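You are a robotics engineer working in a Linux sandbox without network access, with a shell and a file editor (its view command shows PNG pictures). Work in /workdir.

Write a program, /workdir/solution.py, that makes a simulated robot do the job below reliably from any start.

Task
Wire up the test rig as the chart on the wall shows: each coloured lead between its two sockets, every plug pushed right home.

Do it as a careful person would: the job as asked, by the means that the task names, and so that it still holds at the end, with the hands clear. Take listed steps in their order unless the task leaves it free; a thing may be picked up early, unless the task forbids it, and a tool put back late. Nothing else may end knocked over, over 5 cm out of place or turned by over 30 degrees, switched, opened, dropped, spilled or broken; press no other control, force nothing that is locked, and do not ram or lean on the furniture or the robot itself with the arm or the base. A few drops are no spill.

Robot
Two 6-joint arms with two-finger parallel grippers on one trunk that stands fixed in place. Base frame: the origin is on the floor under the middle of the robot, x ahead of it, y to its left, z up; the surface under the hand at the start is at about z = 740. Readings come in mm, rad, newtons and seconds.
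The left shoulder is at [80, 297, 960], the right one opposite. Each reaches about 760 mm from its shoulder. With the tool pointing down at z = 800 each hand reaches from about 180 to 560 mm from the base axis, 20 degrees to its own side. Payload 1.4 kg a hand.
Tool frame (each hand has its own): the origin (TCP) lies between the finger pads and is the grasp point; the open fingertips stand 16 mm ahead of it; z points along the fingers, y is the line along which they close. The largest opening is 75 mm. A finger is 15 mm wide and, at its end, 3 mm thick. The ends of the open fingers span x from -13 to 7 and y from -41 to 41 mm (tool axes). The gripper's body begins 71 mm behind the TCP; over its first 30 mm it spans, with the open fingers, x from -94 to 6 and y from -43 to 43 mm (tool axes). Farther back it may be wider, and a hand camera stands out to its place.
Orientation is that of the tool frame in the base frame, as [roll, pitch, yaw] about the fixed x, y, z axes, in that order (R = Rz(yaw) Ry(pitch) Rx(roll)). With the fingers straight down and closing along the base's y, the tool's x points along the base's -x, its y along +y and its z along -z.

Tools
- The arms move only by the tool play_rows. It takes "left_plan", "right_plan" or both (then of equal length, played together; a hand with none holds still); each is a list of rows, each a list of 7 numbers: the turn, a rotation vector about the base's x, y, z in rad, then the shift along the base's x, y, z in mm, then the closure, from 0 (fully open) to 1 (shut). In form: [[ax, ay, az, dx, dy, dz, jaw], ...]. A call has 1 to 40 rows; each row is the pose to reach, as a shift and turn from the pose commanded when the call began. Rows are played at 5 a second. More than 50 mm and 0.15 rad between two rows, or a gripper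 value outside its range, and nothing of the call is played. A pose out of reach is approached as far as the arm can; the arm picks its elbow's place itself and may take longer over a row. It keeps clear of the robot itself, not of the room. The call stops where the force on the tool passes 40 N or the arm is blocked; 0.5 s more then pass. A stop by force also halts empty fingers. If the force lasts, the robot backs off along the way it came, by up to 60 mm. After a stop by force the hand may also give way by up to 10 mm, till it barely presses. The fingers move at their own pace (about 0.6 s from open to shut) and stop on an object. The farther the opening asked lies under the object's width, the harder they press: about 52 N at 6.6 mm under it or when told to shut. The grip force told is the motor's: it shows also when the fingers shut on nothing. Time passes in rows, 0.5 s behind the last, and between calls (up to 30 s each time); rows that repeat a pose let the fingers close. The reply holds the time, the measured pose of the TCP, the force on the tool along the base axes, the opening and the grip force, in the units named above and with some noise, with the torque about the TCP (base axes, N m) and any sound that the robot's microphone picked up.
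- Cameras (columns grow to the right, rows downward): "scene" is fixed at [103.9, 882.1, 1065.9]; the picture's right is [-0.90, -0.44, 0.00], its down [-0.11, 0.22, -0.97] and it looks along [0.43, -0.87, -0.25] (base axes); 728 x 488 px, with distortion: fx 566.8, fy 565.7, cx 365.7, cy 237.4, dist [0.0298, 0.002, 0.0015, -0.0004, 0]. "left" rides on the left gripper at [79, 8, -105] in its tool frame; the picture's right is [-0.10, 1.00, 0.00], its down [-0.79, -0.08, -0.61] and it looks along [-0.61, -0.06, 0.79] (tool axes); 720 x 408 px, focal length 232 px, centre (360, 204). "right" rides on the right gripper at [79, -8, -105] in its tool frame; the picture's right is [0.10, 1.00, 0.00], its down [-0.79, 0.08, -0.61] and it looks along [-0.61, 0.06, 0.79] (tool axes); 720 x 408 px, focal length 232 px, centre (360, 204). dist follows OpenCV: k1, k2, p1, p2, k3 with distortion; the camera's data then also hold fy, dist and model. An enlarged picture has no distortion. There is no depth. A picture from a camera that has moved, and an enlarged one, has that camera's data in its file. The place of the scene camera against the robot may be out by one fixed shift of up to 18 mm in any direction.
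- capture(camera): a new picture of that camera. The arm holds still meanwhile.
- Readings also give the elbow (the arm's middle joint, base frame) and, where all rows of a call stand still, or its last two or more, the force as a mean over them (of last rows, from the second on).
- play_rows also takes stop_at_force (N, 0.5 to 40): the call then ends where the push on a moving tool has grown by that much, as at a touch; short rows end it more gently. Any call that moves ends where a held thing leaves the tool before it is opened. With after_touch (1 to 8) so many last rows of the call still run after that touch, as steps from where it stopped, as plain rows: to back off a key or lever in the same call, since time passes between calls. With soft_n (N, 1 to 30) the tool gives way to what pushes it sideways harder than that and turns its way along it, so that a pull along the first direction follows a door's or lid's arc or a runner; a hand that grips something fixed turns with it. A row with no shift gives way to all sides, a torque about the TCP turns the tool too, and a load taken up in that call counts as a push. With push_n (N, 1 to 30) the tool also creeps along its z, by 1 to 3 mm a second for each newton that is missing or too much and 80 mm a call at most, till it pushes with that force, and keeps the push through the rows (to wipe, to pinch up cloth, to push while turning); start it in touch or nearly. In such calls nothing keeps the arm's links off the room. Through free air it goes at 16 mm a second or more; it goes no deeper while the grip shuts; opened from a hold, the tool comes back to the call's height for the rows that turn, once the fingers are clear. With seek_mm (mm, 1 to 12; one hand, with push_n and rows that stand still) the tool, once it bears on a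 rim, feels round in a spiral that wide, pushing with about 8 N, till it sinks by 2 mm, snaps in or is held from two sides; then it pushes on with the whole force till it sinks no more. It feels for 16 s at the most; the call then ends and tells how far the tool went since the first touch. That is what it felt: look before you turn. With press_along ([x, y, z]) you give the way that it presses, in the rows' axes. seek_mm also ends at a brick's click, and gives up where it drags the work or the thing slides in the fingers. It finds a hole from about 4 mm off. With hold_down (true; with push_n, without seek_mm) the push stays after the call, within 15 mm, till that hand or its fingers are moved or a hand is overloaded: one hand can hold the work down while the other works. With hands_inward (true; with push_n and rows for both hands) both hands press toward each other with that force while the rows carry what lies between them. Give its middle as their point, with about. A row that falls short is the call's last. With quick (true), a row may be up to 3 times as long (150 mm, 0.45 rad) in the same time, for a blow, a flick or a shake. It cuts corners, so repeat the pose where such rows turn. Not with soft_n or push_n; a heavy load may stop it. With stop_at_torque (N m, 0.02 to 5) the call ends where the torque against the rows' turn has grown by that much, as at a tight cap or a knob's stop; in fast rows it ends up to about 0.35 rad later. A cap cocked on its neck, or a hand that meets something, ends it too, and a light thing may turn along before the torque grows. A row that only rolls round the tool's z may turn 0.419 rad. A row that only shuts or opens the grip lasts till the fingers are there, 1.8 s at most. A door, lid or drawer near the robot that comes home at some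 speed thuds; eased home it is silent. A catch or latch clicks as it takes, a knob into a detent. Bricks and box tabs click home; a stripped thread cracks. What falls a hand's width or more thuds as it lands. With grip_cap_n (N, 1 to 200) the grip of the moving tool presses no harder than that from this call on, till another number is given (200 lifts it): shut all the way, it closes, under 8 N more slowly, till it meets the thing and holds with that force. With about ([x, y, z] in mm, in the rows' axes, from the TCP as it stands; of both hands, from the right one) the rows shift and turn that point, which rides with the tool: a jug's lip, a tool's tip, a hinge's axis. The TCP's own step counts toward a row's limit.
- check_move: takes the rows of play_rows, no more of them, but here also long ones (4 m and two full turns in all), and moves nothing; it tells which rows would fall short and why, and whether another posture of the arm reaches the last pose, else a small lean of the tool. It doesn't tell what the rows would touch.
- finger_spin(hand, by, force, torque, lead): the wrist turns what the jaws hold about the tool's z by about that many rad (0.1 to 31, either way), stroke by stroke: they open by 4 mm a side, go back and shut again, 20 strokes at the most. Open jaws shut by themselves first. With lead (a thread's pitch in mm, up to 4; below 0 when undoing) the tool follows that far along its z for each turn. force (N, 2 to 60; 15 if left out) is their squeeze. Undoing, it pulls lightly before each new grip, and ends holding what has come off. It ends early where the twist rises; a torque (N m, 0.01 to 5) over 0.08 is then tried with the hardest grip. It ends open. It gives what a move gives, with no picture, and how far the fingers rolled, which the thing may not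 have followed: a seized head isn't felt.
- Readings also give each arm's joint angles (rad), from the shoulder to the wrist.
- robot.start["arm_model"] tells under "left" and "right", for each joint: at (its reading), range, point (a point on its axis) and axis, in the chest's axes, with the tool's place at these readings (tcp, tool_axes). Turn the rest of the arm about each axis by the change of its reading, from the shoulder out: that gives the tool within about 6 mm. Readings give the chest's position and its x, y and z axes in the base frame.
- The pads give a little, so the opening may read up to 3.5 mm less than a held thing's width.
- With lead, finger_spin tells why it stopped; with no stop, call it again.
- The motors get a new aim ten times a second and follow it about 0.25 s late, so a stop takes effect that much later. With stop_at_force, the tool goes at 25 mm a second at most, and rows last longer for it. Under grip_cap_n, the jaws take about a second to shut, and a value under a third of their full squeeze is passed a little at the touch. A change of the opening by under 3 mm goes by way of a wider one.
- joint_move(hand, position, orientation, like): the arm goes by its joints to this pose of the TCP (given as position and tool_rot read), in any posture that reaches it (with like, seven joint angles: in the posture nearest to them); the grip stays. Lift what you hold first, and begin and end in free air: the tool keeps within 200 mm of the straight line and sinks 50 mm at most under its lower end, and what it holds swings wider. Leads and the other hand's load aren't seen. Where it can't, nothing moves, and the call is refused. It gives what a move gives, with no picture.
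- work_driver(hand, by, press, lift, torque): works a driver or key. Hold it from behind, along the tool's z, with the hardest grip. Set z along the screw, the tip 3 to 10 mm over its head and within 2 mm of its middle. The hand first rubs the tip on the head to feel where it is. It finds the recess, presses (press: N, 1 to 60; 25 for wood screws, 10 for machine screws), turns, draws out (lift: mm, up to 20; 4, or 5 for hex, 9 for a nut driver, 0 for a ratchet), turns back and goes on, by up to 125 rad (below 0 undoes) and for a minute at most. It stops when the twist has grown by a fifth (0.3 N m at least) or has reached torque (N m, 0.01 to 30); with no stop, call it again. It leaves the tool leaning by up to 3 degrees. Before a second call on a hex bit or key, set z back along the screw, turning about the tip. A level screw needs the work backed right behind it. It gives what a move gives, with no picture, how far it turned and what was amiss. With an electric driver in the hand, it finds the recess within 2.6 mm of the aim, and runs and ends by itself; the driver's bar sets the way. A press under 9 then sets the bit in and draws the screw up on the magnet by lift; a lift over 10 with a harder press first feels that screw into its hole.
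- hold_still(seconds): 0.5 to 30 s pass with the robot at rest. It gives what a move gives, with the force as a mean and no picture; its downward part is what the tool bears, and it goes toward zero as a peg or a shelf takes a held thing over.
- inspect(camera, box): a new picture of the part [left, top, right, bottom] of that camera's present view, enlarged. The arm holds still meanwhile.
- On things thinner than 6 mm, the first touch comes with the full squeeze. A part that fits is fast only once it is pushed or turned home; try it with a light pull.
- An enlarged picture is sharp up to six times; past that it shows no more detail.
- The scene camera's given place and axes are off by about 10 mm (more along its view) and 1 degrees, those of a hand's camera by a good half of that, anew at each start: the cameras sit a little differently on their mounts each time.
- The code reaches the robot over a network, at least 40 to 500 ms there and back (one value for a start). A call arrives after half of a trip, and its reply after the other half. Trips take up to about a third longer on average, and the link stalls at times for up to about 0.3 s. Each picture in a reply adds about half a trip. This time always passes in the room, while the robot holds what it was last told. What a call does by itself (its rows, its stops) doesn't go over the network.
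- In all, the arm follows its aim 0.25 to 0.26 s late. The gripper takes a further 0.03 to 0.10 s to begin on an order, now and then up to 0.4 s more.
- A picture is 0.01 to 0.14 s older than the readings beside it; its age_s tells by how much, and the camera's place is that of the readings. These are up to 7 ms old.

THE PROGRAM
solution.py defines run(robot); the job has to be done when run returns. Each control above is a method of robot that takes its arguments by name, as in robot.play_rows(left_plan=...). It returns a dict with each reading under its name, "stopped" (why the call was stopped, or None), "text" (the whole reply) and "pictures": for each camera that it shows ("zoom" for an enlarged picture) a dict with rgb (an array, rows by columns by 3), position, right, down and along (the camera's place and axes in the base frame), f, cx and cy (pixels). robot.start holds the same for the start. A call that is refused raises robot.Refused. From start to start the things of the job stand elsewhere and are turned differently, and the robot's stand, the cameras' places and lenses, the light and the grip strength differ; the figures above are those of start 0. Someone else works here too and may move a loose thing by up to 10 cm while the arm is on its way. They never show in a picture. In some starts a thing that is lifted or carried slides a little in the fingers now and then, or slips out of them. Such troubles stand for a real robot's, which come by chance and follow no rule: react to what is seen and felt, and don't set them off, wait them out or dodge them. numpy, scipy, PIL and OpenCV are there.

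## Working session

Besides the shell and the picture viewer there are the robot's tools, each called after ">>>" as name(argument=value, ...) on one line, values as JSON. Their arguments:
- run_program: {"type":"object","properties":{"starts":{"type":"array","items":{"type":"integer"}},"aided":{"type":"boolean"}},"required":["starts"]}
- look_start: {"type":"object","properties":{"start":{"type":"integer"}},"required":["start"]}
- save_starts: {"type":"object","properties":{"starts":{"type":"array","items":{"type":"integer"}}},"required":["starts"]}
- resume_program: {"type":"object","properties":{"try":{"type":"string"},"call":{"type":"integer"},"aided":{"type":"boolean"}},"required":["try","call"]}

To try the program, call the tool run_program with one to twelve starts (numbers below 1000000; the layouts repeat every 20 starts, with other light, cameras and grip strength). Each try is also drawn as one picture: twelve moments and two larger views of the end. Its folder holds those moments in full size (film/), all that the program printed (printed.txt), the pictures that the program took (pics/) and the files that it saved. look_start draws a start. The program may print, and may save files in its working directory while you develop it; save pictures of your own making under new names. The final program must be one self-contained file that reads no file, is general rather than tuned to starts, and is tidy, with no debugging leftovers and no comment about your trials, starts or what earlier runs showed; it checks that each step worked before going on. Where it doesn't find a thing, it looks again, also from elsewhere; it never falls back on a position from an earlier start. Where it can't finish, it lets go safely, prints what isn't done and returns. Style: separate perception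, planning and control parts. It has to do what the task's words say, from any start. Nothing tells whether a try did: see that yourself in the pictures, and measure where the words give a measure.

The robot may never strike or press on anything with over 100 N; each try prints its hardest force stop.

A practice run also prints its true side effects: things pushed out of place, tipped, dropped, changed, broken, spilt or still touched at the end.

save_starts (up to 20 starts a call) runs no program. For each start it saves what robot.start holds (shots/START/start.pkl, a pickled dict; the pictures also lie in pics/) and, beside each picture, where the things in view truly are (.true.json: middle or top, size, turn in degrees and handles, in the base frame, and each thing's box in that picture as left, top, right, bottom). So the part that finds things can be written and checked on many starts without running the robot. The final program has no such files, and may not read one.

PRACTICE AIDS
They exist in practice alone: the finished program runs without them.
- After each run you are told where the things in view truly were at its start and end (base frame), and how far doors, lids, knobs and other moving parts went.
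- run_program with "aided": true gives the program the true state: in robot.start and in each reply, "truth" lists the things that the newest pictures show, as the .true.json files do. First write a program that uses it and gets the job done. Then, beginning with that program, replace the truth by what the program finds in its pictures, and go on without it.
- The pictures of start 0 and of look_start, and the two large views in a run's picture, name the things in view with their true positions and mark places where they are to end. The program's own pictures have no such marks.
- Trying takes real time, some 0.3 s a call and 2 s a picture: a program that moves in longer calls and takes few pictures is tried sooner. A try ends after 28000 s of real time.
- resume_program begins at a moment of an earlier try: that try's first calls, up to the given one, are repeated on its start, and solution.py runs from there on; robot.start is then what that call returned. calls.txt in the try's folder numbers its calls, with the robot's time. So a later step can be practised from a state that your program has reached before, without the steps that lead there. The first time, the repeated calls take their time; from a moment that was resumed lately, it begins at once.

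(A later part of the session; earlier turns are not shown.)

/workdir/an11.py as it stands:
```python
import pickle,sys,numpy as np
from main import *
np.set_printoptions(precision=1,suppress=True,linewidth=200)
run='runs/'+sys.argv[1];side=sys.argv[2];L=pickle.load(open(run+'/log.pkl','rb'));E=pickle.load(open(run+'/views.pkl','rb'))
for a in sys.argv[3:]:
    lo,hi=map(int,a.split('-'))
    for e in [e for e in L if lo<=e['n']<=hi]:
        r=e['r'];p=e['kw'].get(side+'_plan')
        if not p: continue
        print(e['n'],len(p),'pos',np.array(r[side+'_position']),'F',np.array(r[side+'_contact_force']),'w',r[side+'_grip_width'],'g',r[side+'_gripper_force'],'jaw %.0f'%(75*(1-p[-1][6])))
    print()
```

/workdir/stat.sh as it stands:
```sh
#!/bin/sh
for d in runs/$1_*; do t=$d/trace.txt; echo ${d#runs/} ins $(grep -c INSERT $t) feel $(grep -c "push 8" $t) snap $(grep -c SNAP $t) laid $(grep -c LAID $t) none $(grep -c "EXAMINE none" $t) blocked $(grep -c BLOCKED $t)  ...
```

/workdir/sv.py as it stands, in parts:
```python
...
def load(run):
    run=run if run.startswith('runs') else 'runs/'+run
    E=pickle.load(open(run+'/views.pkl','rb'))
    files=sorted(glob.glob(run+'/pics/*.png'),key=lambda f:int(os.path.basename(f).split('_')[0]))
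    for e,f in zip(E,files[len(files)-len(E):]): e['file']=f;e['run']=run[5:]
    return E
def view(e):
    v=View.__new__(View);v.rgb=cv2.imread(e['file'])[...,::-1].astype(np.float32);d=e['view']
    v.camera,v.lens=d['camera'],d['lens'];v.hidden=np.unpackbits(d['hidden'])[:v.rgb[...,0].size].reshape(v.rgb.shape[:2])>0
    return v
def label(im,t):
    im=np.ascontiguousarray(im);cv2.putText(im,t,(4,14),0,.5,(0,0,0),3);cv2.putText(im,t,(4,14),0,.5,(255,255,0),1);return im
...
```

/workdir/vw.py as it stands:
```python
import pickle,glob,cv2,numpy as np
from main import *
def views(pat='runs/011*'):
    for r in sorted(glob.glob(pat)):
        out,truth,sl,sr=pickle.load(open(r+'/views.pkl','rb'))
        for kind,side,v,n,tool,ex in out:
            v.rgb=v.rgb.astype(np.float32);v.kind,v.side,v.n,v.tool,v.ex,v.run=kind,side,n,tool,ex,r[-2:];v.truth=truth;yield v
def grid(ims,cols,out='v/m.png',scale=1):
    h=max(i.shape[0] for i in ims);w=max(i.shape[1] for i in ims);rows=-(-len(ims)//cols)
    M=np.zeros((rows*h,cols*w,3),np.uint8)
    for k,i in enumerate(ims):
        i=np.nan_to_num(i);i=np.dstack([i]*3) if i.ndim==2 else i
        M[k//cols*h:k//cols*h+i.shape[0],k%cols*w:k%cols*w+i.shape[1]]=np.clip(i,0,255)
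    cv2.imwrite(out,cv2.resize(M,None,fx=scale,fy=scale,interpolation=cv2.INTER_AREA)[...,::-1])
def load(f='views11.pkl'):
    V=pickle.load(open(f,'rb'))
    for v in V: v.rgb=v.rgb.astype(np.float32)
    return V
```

>>> run_program(starts=[67,41,42,44,48,50,51,52])

```text
start 67: the program ran to its end; ended at 1236 s after 644 calls; force stops 0; side effects: none; picture: runs/018_start67/film.png
truly, at the start (base frame, mm): green test lead middle [344.0, 315.0, 744.0]; green test plug middle [432.0, 383.0, 746.0], turned -63.0 degrees; green test plug middle [451.0, 346.0, 746.0], turned -63.0 degrees; red test lead middle [361.0, 261.0, 742.0]; red test plug middle [470.0, 284.0, 746.0], turned -86.0 degrees; red test plug middle [472.0, 242.0, 746.0], turned -89.0 degrees; white test lead middle [370.0, 176.0, 742.0]; white test plug middle [485.0, 195.0, 746.0], turned -87.0 degrees; white test plug middle [474.0, 158.0, 746.0], turned -88.0 degrees; black test lead middle [327.0, 110.0, 742.0]; black test plug middle [426.0, 118.0, 746.0], turned -106.0 degrees; black test plug middle [443.0, 74.0, 746.0], turned -103.0 degrees; orange test lead middle [369.0, -4.0, 742.0]; orange test plug middle [479.0, 15.0, 746.0], turned -91.0 degrees; orange test plug middle [478.0, -27.0, 746.0], turned -91.0 degrees; yellow test lead middle [375.0, -86.0, 742.0]
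truly, at the end (base frame, mm): green test lead middle [451.0, 91.0, 771.0]; green test plug middle [536.0, -8.0, 782.0], turned -90.0 degrees; green test plug middle [536.0, 188.0, 782.0], turned -90.0 degrees; red test lead middle [434.0, 331.0, 763.0]; red test plug middle [536.0, 410.0, 782.0], turned -90.0 degrees; red test plug middle [536.0, 252.0, 782.0], turned -91.0 degrees; white test lead middle [437.0, -150.0, 764.0]; white test plug middle [536.0, -196.0, 782.0], turned -90.0 degrees; white test plug middle [536.0, -102.0, 782.0], turned -90.0 degrees; black test lead middle [436.0, 330.0, 765.0]; black test plug middle [536.0, 284.0, 782.0], turned -90.0 degrees; black test plug middle [535.0, 378.0, 782.0], turned -90.0 degrees; orange test lead middle [440.0, 27.0, 763.0]; orange test plug middle [536.0, 124.0, 782.0], turned -90.0 degrees; orange test plug middle [536.0, -70.0, 782.0], turned -90.0 degrees; yellow test lead middle [443.0, 90.0, 763.0]
All leads are wired.

start 41: the program ran to its end; ended at 1054 s after 587 calls; force stops 0; side effects: none; picture: runs/018_start41/film.png
truly, at the start (base frame, mm): green test lead middle [320.0, 482.0, 742.0]; green test plug middle [421.0, 434.0, 746.0], turned -126.0 degrees; green test plug middle [397.0, 400.0, 746.0], turned -126.0 degrees; red test lead middle [381.0, 319.0, 742.0]; red test plug middle [489.0, 352.0, 746.0], turned -84.0 degrees; red test plug middle [493.0, 310.0, 746.0], turned -84.0 degrees; white test lead middle [332.0, 220.0, 742.0]; white test plug middle [439.0, 255.0, 746.0], turned -83.0 degrees; white test plug middle [444.0, 213.0, 746.0], turned -83.0 degrees; black test lead middle [342.0, 127.0, 742.0]; black test plug middle [450.0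, 157.0, 746.0], turned -85.0 degrees; black test plug middle [453.0, 115.0, 746.0], turned -85.0 degrees; orange test lead middle [315.0, 68.0, 742.0]; orange test plug middle [427.0, 68.0, 746.0], turned -101.0 degrees; orange test plug middle [419.0, 27.0, 746.0], turned -101.0 degrees; yellow test lead middle [349.0, -16.0, 742.0]
truly, at the end (base frame, mm): green test lead middle [452.0, 142.0, 766.0]; green test plug middle [536.0, 42.0, 782.0], turned -91.0 degrees; green test plug middle [536.0, 238.0, 782.0], turned -90.0 degrees; red test lead middle [434.0, 381.0, 763.0]; red test plug middle [536.0, 460.0, 782.0], turned -90.0 degrees; red test plug middle [536.0, 302.0, 782.0], turned -90.0 degrees; white test lead middle [437.0, -100.0, 762.0]; white test plug middle [536.0, -146.0, 782.0], turned -92.0 degrees; white test plug middle [536.0, -52.0, 782.0], turned -90.0 degrees; black test lead middle [437.0, 380.0, 765.0]; black test plug middle [536.0, 334.0, 782.0], turned -90.0 degrees; black test plug middle [536.0, 428.0, 782.0], turned -90.0 degrees; orange test lead middle [440.0, 78.0, 765.0]; orange test plug middle [536.0, 174.0, 782.0], turned -90.0 degrees; orange test plug middle [536.0, -20.0, 782.0], turned -90.0 degrees; yellow test lead middle [434.0, 127.0, 763.0]
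All leads are wired.

start 42: the program ran to its end; ended at 1045 s after 556 calls; force stops 0; side effects: none; picture: runs/018_start42/film.png
truly, at the start (base frame, mm): green test lead middle [310.0, 387.0, 742.0]; green test plug middle [421.0, 398.0, 746.0], turned -95.0 degrees; green test plug middle [417.0, 357.0, 746.0], turned -95.0 degrees; red test lead middle [324.0, 272.0, 744.0]; red test plug middle [429.0, 315.0, 746.0], turned -80.0 degrees; red test plug middle [434.0, 271.0, 746.0], turned -77.0 degrees; white test lead middle [381.0, 234.0, 742.0]; white test plug middle [494.0, 225.0, 746.0], turned -102.0 degrees; white test plug middle [480.0, 186.0, 746.0], turned -108.0 degrees; black test lead middle [347.0, 117.0, 742.0]; black test plug middle [457.0, 136.0, 746.0], turned -91.0 degrees; black test plug middle [456.0, 94.0, 746.0], turned -91.0 degrees; orange test lead middle [309.0, 33.0, 742.0]; orange test plug middle [421.0, 27.0, 746.0], turned -104.0 degrees; orange test plug middle [411.0, -14.0, 746.0], turned -104.0 degrees; yellow test lead middle [303.0, -62.0, 742.0]
truly, at the end (base frame, mm): green test lead middle [440.0, 90.0, 763.0]; green test plug middle [536.0, 188.0, 782.0], turned -90.0 degrees; green test plug middle [536.0, -8.0, 782.0], turned -90.0 degrees; red test lead middle [434.0, 332.0, 763.0]; red test plug middle [536.0, 410.0, 782.0], turned -90.0 degrees; red test plug middle [536.0, 252.0, 782.0], turned -91.0 degrees; white test lead middle [437.0, -149.0, 763.0]; white test plug middle [536.0, -196.0, 782.0], turned -90.0 degrees; white test plug middle [536.0, -102.0, 782.0], turned -90.0 degrees; black test lead middle [437.0, 331.0, 765.0]; black test plug middle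 [536.0, 284.0, 782.0], turned -90.0 degrees; black test plug middle [536.0, 378.0, 782.0], turned -90.0 degrees; orange test lead middle [440.0, 27.0, 762.0]; orange test plug middle [536.0, 123.0, 782.0], turned -88.0 degrees; orange test plug middle [536.0, -70.0, 782.0], turned -90.0 degrees; yellow test lead middle [442.0, 90.0, 766.0]
All leads are wired.

start 44: the program ran to its end; ended at 886 s after 491 calls; force stops 0; side effects: none; picture: runs/018_start44/film.png
truly, at the start (base frame, mm): green test lead middle [368.0, 356.0, 743.0]; green test plug middle [476.0, 395.0, 746.0], turned -73.0 degrees; green test plug middle [472.0, 371.0, 746.0], turned -70.0 degrees; red test lead middle [357.0, 299.0, 742.0]; red test plug middle [463.0, 292.0, 746.0], turned -106.0 degrees; red test plug middle [467.0, 271.0, 746.0], turned -96.0 degrees; white test lead middle [359.0, 203.0, 742.0]; white test plug middle [471.0, 201.0, 746.0], turned -102.0 degrees; white test plug middle [462.0, 160.0, 746.0], turned -102.0 degrees; black test lead middle [376.0, 101.0, 744.0]; black test plug middle [487.0, 115.0, 746.0], turned -96.0 degrees; black test plug middle [485.0, 73.0, 746.0], turned -95.0 degrees; orange test lead middle [390.0, 77.0, 744.0]; orange test plug middle [490.0, 27.0, 746.0], turned -125.0 degrees; orange test plug middle [465.0, -6.0, 746.0], turned -129.0 degrees; yellow test lead middle [350.0, -95.0, 742.0]
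truly, at the end (base frame, mm): green test lead middle [455.0, 90.0, 765.0]; green test plug middle [536.0, -8.0, 782.0], turned -90.0 degrees; green test plug middle [536.0, 188.0, 782.0], turned -90.0 degrees; red test lead middle [434.0, 331.0, 762.0]; red test plug middle [536.0, 410.0, 782.0], turned -90.0 degrees; red test plug middle [536.0, 252.0, 782.0], turned -90.0 degrees; white test lead middle [438.0, -150.0, 763.0]; white test plug middle [536.0, -196.0, 782.0], turned -90.0 degrees; white test plug middle [536.0, -102.0, 782.0], turned -90.0 degrees; black test lead middle [437.0, 328.0, 764.0]; black test plug middle [536.0, 284.0, 782.0], turned -90.0 degrees; black test plug middle [536.0, 378.0, 782.0], turned -90.0 degrees; orange test lead middle [440.0, 25.0, 761.0]; orange test plug middle [536.0, 123.0, 782.0], turned -88.0 degrees; orange test plug middle [536.0, -70.0, 782.0], turned -91.0 degrees; yellow test lead middle [441.0, 89.0, 769.0]
All leads are wired.

start 48: the program ran to its end; ended at 1278 s after 641 calls; force stops 0; side effects: none; picture: runs/018_start48/film.png
truly, at the start (base frame, mm): green test lead middle [330.0, 414.0, 742.0]; green test plug middle [438.0, 387.0, 746.0], turned -115.0 degrees; green test plug middle [421.0, 349.0, 746.0], turned -115.0 degrees; red test lead middle [377.0, 311.0, 742.0]; red test plug middle [488.0, 302.0, 746.0], turned -105.0 degrees; red test plug middle [477.0, 262.0, 746.0], turned -105.0 degrees; white test lead middle [356.0, 202.0, 742.0]; white test plug middle [468.0, 204.0, 746.0], turned -100.0 degrees; white test plug middle [460.0, 163.0, 746.0], turned -100.0 degrees; black test lead middle [315.0, 123.0, 742.0]; black test plug middle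 [427.0, 119.0, 746.0], turned -103.0 degrees; black test plug middle [417.0, 78.0, 746.0], turned -103.0 degrees; orange test lead middle [365.0, 5.0, 742.0]; orange test plug middle [474.0, 31.0, 746.0], turned -87.0 degrees; orange test plug middle [476.0, -11.0, 746.0], turned -87.0 degrees; yellow test lead middle [379.0, -64.0, 742.0]
truly, at the end (base frame, mm): green test lead middle [450.0, 92.0, 767.0]; green test plug middle [536.0, -8.0, 782.0], turned -90.0 degrees; green test plug middle [536.0, 188.0, 782.0], turned -90.0 degrees; red test lead middle [434.0, 331.0, 763.0]; red test plug middle [536.0, 410.0, 782.0], turned -90.0 degrees; red test plug middle [536.0, 252.0, 782.0], turned -90.0 degrees; white test lead middle [437.0, -149.0, 764.0]; white test plug middle [536.0, -196.0, 782.0], turned -90.0 degrees; white test plug middle [536.0, -102.0, 782.0], turned -90.0 degrees; black test lead middle [436.0, 331.0, 765.0]; black test plug middle [535.0, 284.0, 782.0], turned -90.0 degrees; black test plug middle [536.0, 378.0, 782.0], turned -90.0 degrees; orange test lead middle [439.0, 27.0, 765.0]; orange test plug middle [536.0, 124.0, 782.0], turned -90.0 degrees; orange test plug middle [536.0, -70.0, 782.0], turned -90.0 degrees; yellow test lead middle [434.0, 78.0, 763.0]
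All leads are wired.

start 50: the program ran to its end; ended at 1225 s after 619 calls; force stops 0; side effects: none; picture: runs/018_start50/film.png
truly, at the start (base frame, mm): green test lead middle [381.0, 298.0, 742.0]; green test plug middle [486.0, 337.0, 746.0], turned -80.0 degrees; green test plug middle [493.0, 295.0, 746.0], turned -80.0 degrees; red test lead middle [337.0, 150.0, 743.0]; red test plug middle [428.0, 209.0, 746.0], turned -75.0 degrees; red test plug middle [450.0, 171.0, 746.0], turned -68.0 degrees; white test lead middle [327.0, 121.0, 745.0]; white test plug middle [439.0, 107.0, 746.0], turned -106.0 degrees; white test plug middle [424.0, 68.0, 746.0], turned -105.0 degrees; black test lead middle [314.0, -16.0, 742.0]; black test plug middle [418.0, 26.0, 746.0], turned -79.0 degrees; black test plug middle [426.0, -16.0, 746.0], turned -79.0 degrees; orange test lead middle [325.0, -109.0, 744.0]; orange test plug middle [426.0, -59.0, 746.0], turned -75.0 degrees; orange test plug middle [435.0, -100.0, 746.0], turned -75.0 degrees; yellow test lead middle [288.0, -168.0, 743.0]
truly, at the end (base frame, mm): green test lead middle [453.0, -10.0, 771.0]; green test plug middle [536.0, -107.0, 782.0], turned -91.0 degrees; green test plug middle [536.0, 88.0, 782.0], turned -90.0 degrees; red test lead middle [436.0, 225.0, 762.0]; red test plug middle [536.0, 310.0, 782.0], turned -90.0 degrees; red test plug middle [536.0, 152.0, 782.0], turned -90.0 degrees; white test lead middle [438.0, -250.0, 763.0]; white test plug middle [536.0, -296.0, 782.0], turned -90.0 degrees; white test plug middle [536.0, -202.0, 782.0], turned -90.0 degrees; black test lead middle [437.0, 228.0, 765.0]; black test plug middle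 [536.0, 184.0, 782.0], turned -91.0 degrees; black test plug middle [536.0, 278.0, 782.0], turned -90.0 degrees; orange test lead middle [460.0, -64.0, 773.0]; orange test plug middle [536.0, -169.0, 782.0], turned -92.0 degrees; orange test plug middle [536.0, 24.0, 782.0], turned -90.0 degrees; yellow test lead middle [457.0, -24.0, 769.0]
the fingers missed the orange plug
All leads are wired.

start 51: the program ran to its end; ended at 1914 s after 951 calls; force stops 0; side effects: lift green lead is still touched; picture: runs/018_start51/film.png
truly, at the start (base frame, mm): green test lead middle [344.0, 405.0, 742.0]; green test plug middle [456.0, 393.0, 746.0], turned -107.0 degrees; green test plug middle [444.0, 353.0, 746.0], turned -107.0 degrees; red test lead middle [310.0, 243.0, 742.0]; red test plug middle [422.0, 241.0, 746.0], turned -102.0 degrees; red test plug middle [414.0, 200.0, 746.0], turned -102.0 degrees; white test lead middle [282.0, 115.0, 742.0]; white test plug middle [388.0, 151.0, 746.0], turned -82.0 degrees; white test plug middle [394.0, 109.0, 746.0], turned -82.0 degrees; black test lead middle [339.0, 55.0, 742.0]; black test plug middle [450.0, 68.0, 746.0], turned -94.0 degrees; black test plug middle [447.0, 26.0, 746.0], turned -94.0 degrees; orange test lead middle [265.0, 15.0, 742.0]; orange test plug middle [376.0, 3.0, 746.0], turned -107.0 degrees; orange test plug middle [364.0, -38.0, 746.0], turned -107.0 degrees; yellow test lead middle [316.0, -108.0, 742.0]
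truly, at the end (base frame, mm): green test lead middle [391.0, 35.0, 761.0]; green test plug middle [486.0, 138.0, 782.0], turned -90.0 degrees; green test plug middle [486.0, -58.0, 782.0], turned -90.0 degrees; red test lead middle [384.0, 281.0, 763.0]; red test plug middle [486.0, 360.0, 782.0], turned -90.0 degrees; red test plug middle [486.0, 202.0, 782.0], turned -90.0 degrees; white test lead middle [389.0, -189.0, 764.0]; white test plug middle [486.0, -246.0, 782.0], turned -91.0 degrees; white test plug middle [486.0, -152.0, 782.0], turned -90.0 degrees; black test lead middle [386.0, 280.0, 764.0]; black test plug middle [486.0, 234.0, 782.0], turned -91.0 degrees; black test plug middle [486.0, 328.0, 782.0], turned -89.0 degrees; orange test lead middle [391.0, -23.0, 760.0]; orange test plug middle [486.0, 74.0, 782.0], turned -90.0 degrees; orange test plug middle [486.0, -120.0, 782.0], turned -90.0 degrees; yellow test lead middle [387.0, 38.0, 765.0]
the right arm was stopped on its way
no arm can take the blue plug
the left arm was stopped on its way
no loose blue plug is to be seen
no loose blue plug is to be seen
no arm can take the blue plug
no loose blue plug is to be seen
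the fingers missed the yellow plug
the fingers missed the yellow plug
the fingers missed the yellow plug
the fingers missed the yellow plug
e * run_up for share in (0.7, 1, 1, 1, 0.8, 0.6, 0.4, 0.25, 0.1, 0)])
    ~~~~~~~~~~~^^^^^^^^^^^^^^^^^^^^^^^^^^^^^^^^^^^^^^^^^^^^^^^^^^^^^^^^^^^^^^^^^^^^^^^^^^^^^^^^^
  File "/workdir/main.py", line 1325, in follow
    if not self.play(aims + aims[-1:], opening):
           ~~~~~~~~~^^^^^^^^^^^^^^^^^^^^^^^^^^^
  File "/workdir/dev.py", line 23, in g
    if after: after(r,*a,**k)
              ~~~~~^^^^^^^^^^
  File "/workdir/dev.py", line 33, in played
    if d.robot.n>d.limit: raise RuntimeError('call limit')
                          ^^^^^^^^^^^^^^^^^^^^^^^^^^^^^^^^
RuntimeError: call limit

start 52: the program ran to its end; ended at 939 s after 517 calls; force stops 0; side effects: none; picture: runs/018_start52/film.png
truly, at the start (base frame, mm): green test lead middle [402.0, 233.0, 743.0]; green test plug middle [485.0, 309.0, 746.0], turned -59.0 degrees; green test plug middle [506.0, 273.0, 746.0], turned -59.0 degrees; red test lead middle [382.0, 183.0, 743.0]; red test plug middle [494.0, 188.0, 746.0], turned -96.0 degrees; red test plug middle [488.0, 148.0, 746.0], turned -98.0 degrees; white test lead middle [362.0, 53.0, 742.0]; white test plug middle [461.0, 105.0, 746.0], turned -73.0 degrees; white test plug middle [473.0, 65.0, 746.0], turned -78.0 degrees; black test lead middle [354.0, -21.0, 742.0]; black test plug middle [457.0, 6.0, 746.0], turned -85.0 degrees; black test plug middle [469.0, -23.0, 746.0], turned -89.0 degrees; orange test lead middle [343.0, -109.0, 742.0]; orange test plug middle [448.0, -71.0, 746.0], turned -81.0 degrees; orange test plug middle [455.0, -112.0, 746.0],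 turned -81.0 degrees; yellow test lead middle [316.0, -196.0, 742.0]
truly, at the end (base frame, mm): green test lead middle [475.0, 32.0, 778.0]; green test plug middle [536.0, -108.0, 782.0], turned -91.0 degrees; green test plug middle [536.0, 88.0, 782.0], turned -91.0 degrees; red test lead middle [474.0, 181.0, 780.0]; red test plug middle [536.0, 309.0, 782.0], turned -88.0 degrees; red test plug middle [536.0, 152.0, 782.0], turned -90.0 degrees; white test lead middle [437.0, -248.0, 764.0]; white test plug middle [536.0, -296.0, 782.0], turned -90.0 degrees; white test plug middle [536.0, -202.0, 782.0], turned -90.0 degrees; black test lead middle [438.0, 228.0, 763.0]; black test plug middle [536.0, 184.0, 782.0], turned -90.0 degrees; black test plug middle [536.0, 278.0, 782.0], turned -90.0 degrees; orange test lead middle [440.0, -73.0, 762.0]; orange test plug middle [536.0, 23.0, 782.0], turned -89.0 degrees; orange test plug middle [536.0, -170.0, 782.0], turned -90.0 degrees; yellow test lead middle [442.0, -9.0, 768.0]
All leads are wired.
```

```bash
cd /workdir; ./stat.sh 018; cat > tr.sh <<'E'
#!/bin/sh
grep -v "settle\|push 8\|push 18.*SNAP" runs/$1/trace.txt | awk '!/INSPECT/ || $6>2.2 || $10<0.55' | sed 's/ pitch -\?0\b//; s/ 6.0)/)/g; s/ w 10.[789]//' | cut -c1-${4:-150} | awk -v a=${2:-0} -v b=${3:-9999} '$1+0>=a && $1+0<=b'
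E
chmod +x tr.sh; ./tr.sh 018_start51 | grep -v "INSERT.*dz -\?[01]\." | head -100
```

```text
018_start41 ins 14 feel 15 snap 14 laid 8 none 0 blocked 0 pinch 0 trouble 0 maxgap 0.5 minq 0.70 minshare 0.85 587 1054s END real 2235
018_start42 ins 14 feel 14 snap 14 laid 6 none 1 blocked 1 pinch 0 trouble 0 maxgap 1.2 minq 0.63 minshare 0.90 556 1045s END real 2154
018_start44 ins 14 feel 14 snap 14 laid 4 none 0 blocked 0 pinch 0 trouble 0 maxgap 1.0 minq 0.72 minshare 0.87 491 886s END real 1926
018_start48 ins 14 feel 17 snap 14 laid 8 none 0 blocked 1 pinch 0 trouble 0 maxgap 2.2 minq 0.65 minshare 0.66 641 1278s END real 2491
018_start50 ins 14 feel 14 snap 14 laid 8 none 1 blocked 1 pinch 0 trouble 1 maxgap 1.2 minq 0.69 minshare 0.84 619 1225s END real 2517
018_start51 ins 13 feel 18 snap 12 laid 6 none 2 blocked 1 pinch 0 trouble 14 maxgap 5.2 minq 0.50 minshare 0.75 951 1914s END real 3588
018_start52 ins 14 feel 15 snap 14 laid 4 none 0 blocked 0 pinch 0 trouble 0 maxgap 1.5 minq 0.67 minshare 0.92 517 939s END real 2098
018_start67 ins 14 feel 14 snap 14 laid 8 none 0 blocked 2 pinch 0 trouble 1 maxgap 1.0 minq 0.64 minshare 0.81 644 1236s END real 2495
28 54s RIG [523.9 139.9 735.4   0.2] [489.4 146.1 736.6   0.7]
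30 62s PLAN 13.6 {'yellow': -435, 'blue': -510}white {'green': 5}red black orange green yellow blue {'gre': [256, 214], 'red': [60, 100], 'whi': [-26,
42 88s PICK right yellow (-76 -276) yaw -4 share 0.98 held [ 1.5  0.2 -0.3]
48 99s  LAID (-100 -456) yaw -25
61 122s PICK right yellow (-68 -242) yaw 34 share 0.99 held [-0.4  0.5 -0. ]
67 134s  LAID (-80 -424) yaw -25
80 156s PICK right blue (-86 -373) yaw 34 share 0.96 held [-1.8  0.9 -0.3]
86 168s  LAID (-100 -531) yaw -25
99 190s PICK right blue (-107 -338) yaw 36 share 0.93 held [-1.7  1.  -0.1]
105 202s  LAID (-80 -499) yaw 0
121 233s PICK right white (-106 -29) yaw 9 share 0.96 held [-0.3  0.4 -0.2]
144 280s PICK right white (-108 -22) yaw 72 share 0.93 held [-1.1  0.7  0.1]
159 313s PLAN 5.4 {'green': 10}red black orange green yellow blue {'gre': [256, 216], 'red': [62, 102], 'bla': [-112, -70], 'ora': [-172, -134], 'yel'
172 338s PICK left green (-56 216) yaw -16 share 0.92 held [-1.4 -0.2 -0.2]
178 350s  LAID (-100 -11) yaw -25
196 381s DRAWN green (-46 236) yaw 38
210 407s PICK left green (-47 193) yaw 31 share 0.98 held [ 0.8  0.9 -0.1]
216 419s  LAID (-100 31) yaw -25
229 440s PICK left red (-77 104) yaw -12 share 0.95 held [ 0.8 -0.  -0.1]
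233 446s  INSERT 0 roll 0 seen dz -2.2 pitch -1
252 484s PICK left red (-79 68) yaw -44 share 0.94 held [-0.8  0.9 -0.3]
265 510s PLAN 2.1 black orange yellow green blue {'gre': [14, 36], 'bla': [-70, -112], 'ora': [-134, -172], 'yel': [-452, -424], 'blu': [-530, -500]}
278 536s PICK left black (-50 -69) yaw -4 share 0.94 held [-1.5  0.4 -0.2]
301 580s PICK left black (-48 -99) yaw -44 share 0.96 held [-0.9 -0.4 -0.3]
314 608s PLAN 2.5 orange green yellow blue {'gre': [36, 14], 'ora': [-136, -174], 'yel': [-470, -442], 'blu': [-532, -502]}
327 636s PICK right orange (-136 -175) yaw -16 share 0.98 held [1.9 0.1 0. ]
352 692s PICK right orange (-113 -138) yaw 52 share 1.00 held [-2.7  3.9 -1. ]
365 718s PLAN 2.4 green yellow blue {'gre': [36, 16], 'yel': [-456], 'blu': [-506, -532]}
377 742s PICK left green (-127 15) yaw -26 share 0.97 held [-0.6  1.  -0.2]
400 787s PICK left green (-88 20) yaw 62 share 0.90 held [ 2.3 -0.2  0.2]
413 814s PLAN 2.6 yellow blue {'yel': [-470, -450], 'blu': [-502, -532]}
428 842s BLOCKED yellow (-101 -447) yaw 24 share 0.98
438 860s DRAWN yellow (-101 -447) yaw 24
449 878s PICK right yellow (-91 -476) yaw 3 share 0.75 held [1.4 0.8 0.3] w 11.2
453 885s  INSERT 10 roll -0 seen dz 4.6 pitch 4
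459 904s  push 18 [28.9 25.8 20.5] -> [29.4 26.7 21.7] w 11.1 
460 908s  push 24 [29.4 26.7 21.7] -> [29.6 26.5 21.6] w 11.1 
469 920s EXAMINE none yellow (-128 -418) yaw 38 ['(-114 -338) yaw -82 pitch 0']
483 956s PICK right yellow (-117 -341 9.4) yaw -79 pitch -14 share 0.76 held [3.6 1.6 0.5]
484 958s STOP ['next_lead', 'insert'] stopped in row 7 (right hand): the held thing left the tool; the commanded pose is now the measured one
484 958s TROUBLE the right arm was stopped on its way
505 1007s PICK right yellow (-119 -335 9.0) yaw -85 pitch -12 share 0.75 held [4.2 4.3 0.2]
509 1015s  INSERT 7 roll 10 seen dz 3.4 pitch 5
543 1109s  push 18 [ 6.8  0.1 -1.6] -> [ 9.3 -0.3 -1.2] 
544 1112s  push 24 [ 9.3 -0.3 -1.2] -> [13.6 -0.2  0.5] SNAP
550 1122s PLAN 0.1 blue {'blu': [-342, -158]}
556 1128s TROUBLE no arm can take the blue plug
567 1149s PICK right blue (-133 -340) yaw -75 share 1.00 held [1.9 0.2 0.2]
600 1219s DRAWN blue (-16 -160 7.4) yaw -66 pitch -6
614 1245s STOP ['next_lead', 'draw_out'] stopped in row 4 (left hand): the held thing left the tool; the commanded pose is now the measured one
614 1245s TROUBLE the left arm was stopped on its way
659 1347s TROUBLE no loose blue plug is to be seen
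674 1379s STOP ['draw_out', 'grip'] stopped in row 3 (left hand): the held thing left the tool; the commanded pose is now the measured one
679 1387s DRAWN blue (-17 -165 8.3) yaw -53 pitch -10
699 1425s DRAWN blue (-16 -165 8.6) yaw -51 pitch -11
741 1527s TROUBLE no loose blue plug is to be seen
749 1538s TROUBLE no arm can take the blue plug
771 1585s DRAWN blue (-23 -169 10.6) yaw -48 pitch -19
787 1621s EXAMINE none blue (-36 -192) yaw -45 []
828 1717s TROUBLE no loose blue plug is to be seen
852 1738s INSPECT 10 gap 4.5 roll -5 q 0.52
865 1771s TROUBLE the fingers missed the yellow plug
868 1774s INSPECT 10 gap 5.2 roll 10 q 0.50
877 1790s TROUBLE the fingers missed the yellow plug
880 1793s INSPECT 10 gap 4.8 roll 0 q 0.51
892 1818s TROUBLE the fingers missed the yellow plug
895 1820s INSPECT 10 gap 4.8 roll 5 q 0.51
905 1840s TROUBLE the fingers missed the yellow plug
922 1856s PLAN 0.1 blue {'blu': [-174]}
938 1884s DRAWN blue (-41 -177 12.4) yaw -47 pitch -27
951 1914s Traceback (most recent call last):
  File "/workdir/dev.py", line 103, in go
    body(job,d) if body else job.run()
                             ~~~~~~~^^
  File "/workdir/main.py", line 1834, in run
    elif missing := self.wire_all():
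                    ~~~~~~~~~~~~~^^
  File "/workdir/main.py", line 1825, in wire_all
    left.remove(self.next_lead(left))
                ~~~~~~~~~~~~~~^^^^^^
  File "/workdir/dev.py", line 18, in g
    try: r=f(*a,**k)
           ~^^^^^^^^
  File "/workdir/main.py", line 1797, in next_lead
    self.persist(lambda: self.wire(colour), 12)
    ~~~~~~~~~~~~^^^^^^^^^^^^^^^^^^^^^^^^^^^^^^^
  File "/workdir/main.py", line 1707, in persist
    if step():
       ~~~~^^
  File "/workdir/main.py", line 1797, in <lambda>
    self.persist(lambda: self.wire(colour), 12)
                         ~~~~~~~~~^^^^^^^^
  File "/workdir/main.py", line 1757, in wire
    self.fetch(plug, lambda plug: socket_errand(self.arms, plug, socket, self.loops(), self.bench, self.plugged))
    ~~~~~~~~~~^^^^^^^^^^^^^^^^^^^^^^^^^^^^^^^^^^^^^^^^^^^^^^^^^^^^^^^^^^^^^^^^^^^^^^^^^^^^^^^^^^^^^^^^^^^^^^^^^^^
  File "/workdir/main.py", line 1723, in fetch
    if errand is None or not self.pick(errand.arm, plug, errand.hold):
                             ~~~~~~~~~^^^^^^^^^^^^^^^^^^^^^^^^^^^^^^^
  File "/workdir/dev.py", line 18, in g
    try: r=f(*a,**k)
```

View /workdir/runs/018_start51/film.png

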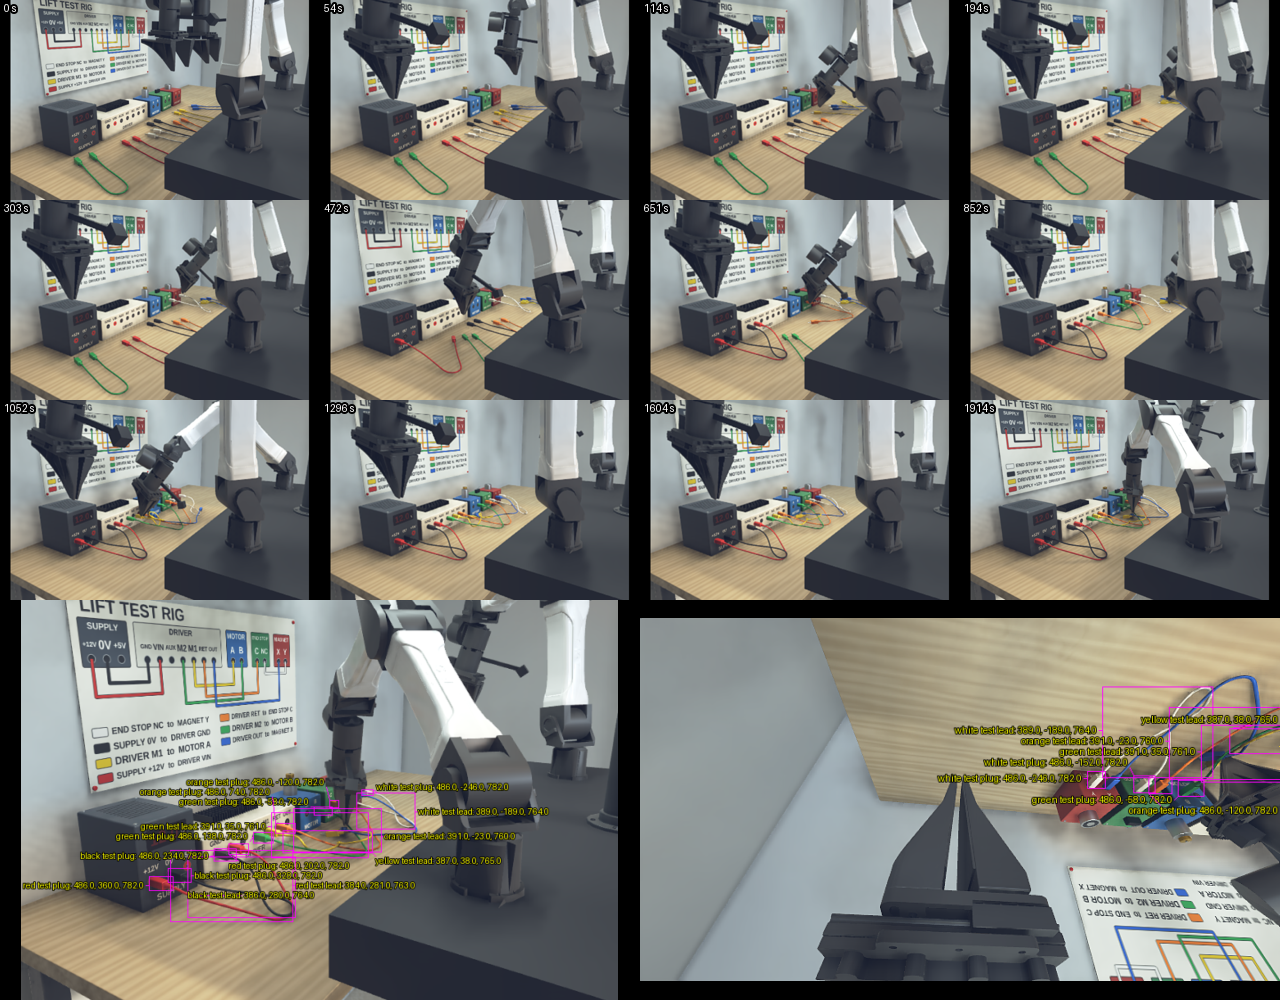

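```bash
cd /workdir; grep -A8 "^453 " runs/018_start51/trace.txt | cut -c1-120; python3 an11.py 018_start51 right 447-464 | cut -c1-90; python3 sv.py 018_start51 3 0.62 106-108 413-416 440-444 452-453 467-468 475-477 >/dev/null
```

```text
453 885s  INSERT 10 roll -0 seen dz 4.6 pitch 4
457 898s   settle [5.3, 5.5, 6.3, 6.1]
458 901s  push 8 [-14.3   2.8  -7.1] -> [28.9 25.8 20.5] w 11.2 
459 904s  push 18 [28.9 25.8 20.5] -> [29.4 26.7 21.7] w 11.1 
460 908s  push 24 [29.4 26.7 21.7] -> [29.6 26.5 21.6] w 11.1 
467 917s INSPECT 10 gap -1.0 roll 0 q 0.59
469 920s EXAMINE none yellow (-128 -418 6.0) yaw 38 pitch 0 ['(-114 -338 6.0) yaw -82 pitch 0']
480 952s   settle [4.4, 1.0]
483 956s PICK right yellow (-117 -341 9.4) yaw -79 pitch -14 share 0.76 held [3.6 1.6 0.5] w 10.7
447 3 pos [ 392.3 -341.7  771.7] F [ 0.8 -0.9 -0.9] w 23.8 g 0.1 jaw 24
448 5 pos [ 391.7 -341.5  757.6] F [ 0.6 -0.1  3. ] w 23.8 g 0.3 jaw 24
449 3 pos [ 393.4 -340.6  759. ] F [ 0.5 -0.4  0.2] w 11.2 g 49.9 jaw 0
450 17 pos [433.2 -18.2 801. ] F [-0.1 -0.4  1.7] w 11.1 g 49.4 jaw 0
451 11 pos [438.9 -20.3 794.4] F [-4.3 -1.5  0.9] w 11.1 g 49.9 jaw 0
454 11 pos [441.3 -20.4 792. ] F [-6.8 -0.3  1.2] w 11.1 g 50.6 jaw 0
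455 11 pos [441.6 -21.4 791.4] F [-9.8 -1.4  0.7] w 11.1 g 50.1 jaw 0
456 11 pos [442.5 -20.6 790.8] F [-10.1  -0.7   1. ] w 11.1 g 49.6 jaw 0
457 11 pos [443.5 -20.3 791.1] F [-10.5  -0.1   1. ] w 11.1 g 50.5 jaw 0
458 11 pos [485.2   0.9 815.8] F [-9.5  1.3  3.3] w 11.2 g 50.0 jaw 0
459 14 pos [485.7   2.  816.9] F [-6.8  2.   1.2] w 11.1 g 50.2 jaw 0
460 15 pos [485.9   2.1 816.9] F [-7.3  2.4  1.4] w 11.1 g 49.6 jaw 0
461 3 pos [486.    3.7 817. ] F [-7.9  1.3 -0.1] w 19.8 g 0.1 jaw 20
462 4 pos [487.    1.2 819.9] F [-4.3  3.9 -5.5] w 19.8 g 0.1 jaw 20
463 6 pos [513.5  -2.2 885.9] F [-0.1 -1.3 -1.3] w 44.7 g 0.0 jaw 45
464 3 pos [522.7 -13.9 887.6] F [-0.2  0.9 -0.3] w 3.5 g 0.0 jaw 3
```

View /workdir/v/m.png

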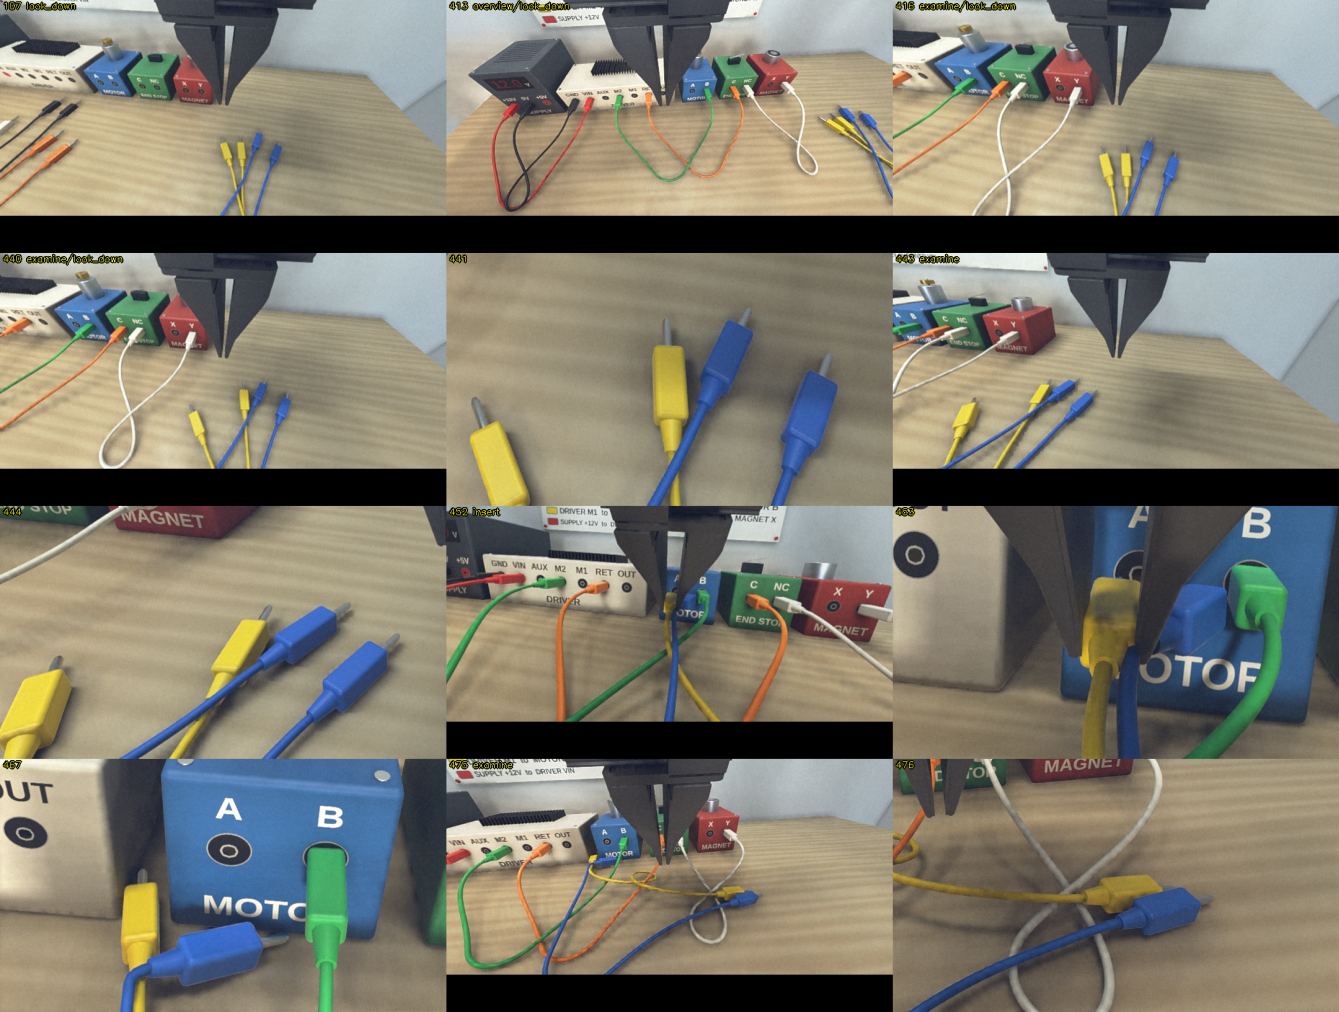

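```bash
cd /workdir; for r in 018_start42 018_start48 018_start50 018_start67 018_start41 014_start63; do echo == $r; ./tr.sh $r 0 9999 115 | awk '/PLAN/ && !seen {print; seen=1; next} /BLOCKED|TROUBLE|STOP|DRAWN|INSPECT|push|FAILED/ {print} /LAID/ {printf "%s%s) ", $4,$5}'; echo; done
```

```text
== 018_start42
30 59s PLAN 14.2 {'yellow': -435, 'blue': -510}white {'green': 10}red black orange green yellow blue {'gre': [210, 
(-100-456)) (-100-424)) (-100-531)) (-80-489)) 150 291s BLOCKED white (-111 -35) yaw 75 share 0.66
161 311s DRAWN white (-111 -35) yaw 75
(-100-11)) (-10031)) 
== 018_start48
22 43s   locate_by_shape FAILED ['prepare']
33 69s PLAN 13.6 {'green': 275}red black {'yellow': -105, 'blue': -435}white {'orange': -240}yellow orange green bl
(-100296)) (-100254)) (-100-84)) (-100-126)) (-100-456)) (-100-414)) 286 581s  push 18 [ 5.6  4.  -1.1] -> [ 5.9  3.5 -1.7] 
287 584s  push 24 [ 5.9  3.5 -1.7] -> [ 6.3  2.4 -2.9] 
314 642s BLOCKED white (-85 -22) yaw 62 share 0.96
325 667s DRAWN white (-85 -22) yaw 62
(-100-251)) (-100-219)) 
== 018_start50
31 66s PLAN 12.6 {'green': 275}red black {'yellow': -95, 'blue': -435}white {'orange': -240}yellow orange green blu
(-100296)) (-100254)) (-100-74)) (-80-116)) (-100-456)) (-80-414)) (-100-251)) (-100-219)) 405 814s TROUBLE the fingers missed the orange plug
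420 845s BLOCKED orange (-138 -188) yaw -74 share 0.64
431 866s DRAWN orange (-138 -188) yaw -74

== 018_start67
31 63s PLAN 13.3 {'green': 275}red black {'yellow': -120, 'blue': -435}white {'orange': -240}yellow orange green bl
(-100296)) (-100254)) 161 316s  push 18 [6.  0.  1.1] -> [9.9 0.3 0.4] 
162 319s STOP ['push_home', 'push'] stopped in row 10 (left hand): the arm was blocked; the commanded pose is now t
162 319s  push 24 [9.9 0.3 0.4] -> [13.8 -0.1  1.8] SNAP
(-100-99)) (-100-141)) (-100-456)) (-100-414)) 297 584s BLOCKED white (-69 -24) yaw 59 share 0.97
309 612s DRAWN white (-69 -24) yaw 59
(-100-251)) (-100-219)) 391 774s BLOCKED yellow (-98 -138) yaw -8 share 0.78
401 791s DRAWN yellow (-98 -138) yaw -8

== 018_start41
31 59s PLAN 12.5 {'green': 275}red black {'yellow': -115, 'blue': -435}white {'orange': -240}yellow orange green bl
(-100296)) (-100254)) (-100-99)) (-80-141)) (-100-456)) (-100-414)) (-100-251)) (-100-219)) 
== 014_start63
34 61s PLAN 11.6 {'yellow': -435, 'blue': -510}white {'green': 0}red black orange green yellow blue {'gre': [142, 1
(-100-456)) (-100-424)) (-100-531)) (-100-489)) (-100-21)) (-10021)) 419 783s  push 18 [ 6.3 -0.3  1.7] -> [ 8.5 -0.1  1. ] 
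420 787s  push 24 [ 8.5 -0.1  1. ] -> [ 9.2 -0.2  1. ] 
426 799s INSPECT 7 gap 5.5 roll 5 q 0.92
```

```bash
cd /workdir; cat > mv.py <<'E'
"""mv.py COLS SCALE RUN:a-b[z|w] ... -> v/m.png"""
import sys
from sv import *
ims=[]
for a in sys.argv[3:]:
    run,rng=a.split(':');kind=rng[-1] if rng[-1] in 'zw' else '';rng=rng.rstrip('zw');lo,_,hi=rng.partition('-')
    for e in load(run):
        if int(lo)<=e['n']<=int(hi or lo) and kind in('','z' if e['zoom'] else 'w'):
            ims.append(label(view(e).rgb[::-1,::-1][(60 if not e['zoom'] else 0):],'%s %d %s'%(run[-2:],e['n'],'/'.join(e['stack'][1:-1]))))
grid(ims,int(sys.argv[1]),'v/m.png',float(sys.argv[2]))
E
python3 mv.py 3 0.6 018_start42:137-142 018_start48:300-306z 018_start67:283-289 018_start67:378-383z 018_start50:391-396z 018_start48:276-282z; for r in 42:143-147 48:307-311 67:290-294; do python3 an11.py 018_start${r%:*} right ${r#*:};python3 an11.py 018_start${r%:*} left ${r#*:}; done | grep . | cut -c1-80
```

```text
143 11 pos [435.8 130.8 771.7] F [-0.1  0.2  2. ] w 3.6 g 0.1 jaw 3
144 11 pos [435.6 131.3 771. ] F [ 0.9 -0.3  1.5] w 3.6 g 0.0 jaw 3
145 3 pos [436.1 131.5 771.4] F [-0.7 -1.5  0.1] w 23.5 g 0.1 jaw 24
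146 5 pos [438.6 134.  767. ] F [-0.5 -1.2  6. ] w 23.5 g 0.3 jaw 24
147 3 pos [440.1 134.7 768.6] F [-1.3 -2.   1.9] w 27.5 g 0.1 jaw 28
307 11 pos [460.3 154.4 779.2] F [0.6 0.3 2.2] w 3.5 g 0.1 jaw 3
308 11 pos [456.2 156.2 778.4] F [0.3 1.1 1.4] w 3.5 g 0.0 jaw 3
309 3 pos [456.6 156.2 778.9] F [-0.2 -1.1  0.1] w 23.5 g 0.1 jaw 24
310 5 pos [458.7 158.6 776.8] F [-1.3 -1.8  5.1] w 23.7 g 0.0 jaw 24
311 3 pos [460.3 158.7 778.5] F [-0.7 -1.2  2. ] w 27.6 g 0.1 jaw 28
290 11 pos [466.7 145.8 769.9] F [ 0.9 -0.8  4.5] w 3.4 g 0.0 jaw 3
291 11 pos [460.8 147.4 769.3] F [-0.9  0.   2.5] w 3.7 g 0.0 jaw 3
292 3 pos [460.3 148.9 770.2] F [-1.3  0.2 -0.2] w 23.6 g 0.1 jaw 24
293 5 pos [462.7 152.6 768. ] F [-2.7 -3.5  5.9] w 23.6 g 0.0 jaw 24
294 3 pos [463.4 153.2 769.7] F [-0.3 -1.4  0.6] w 27.6 g 0.1 jaw 28
```

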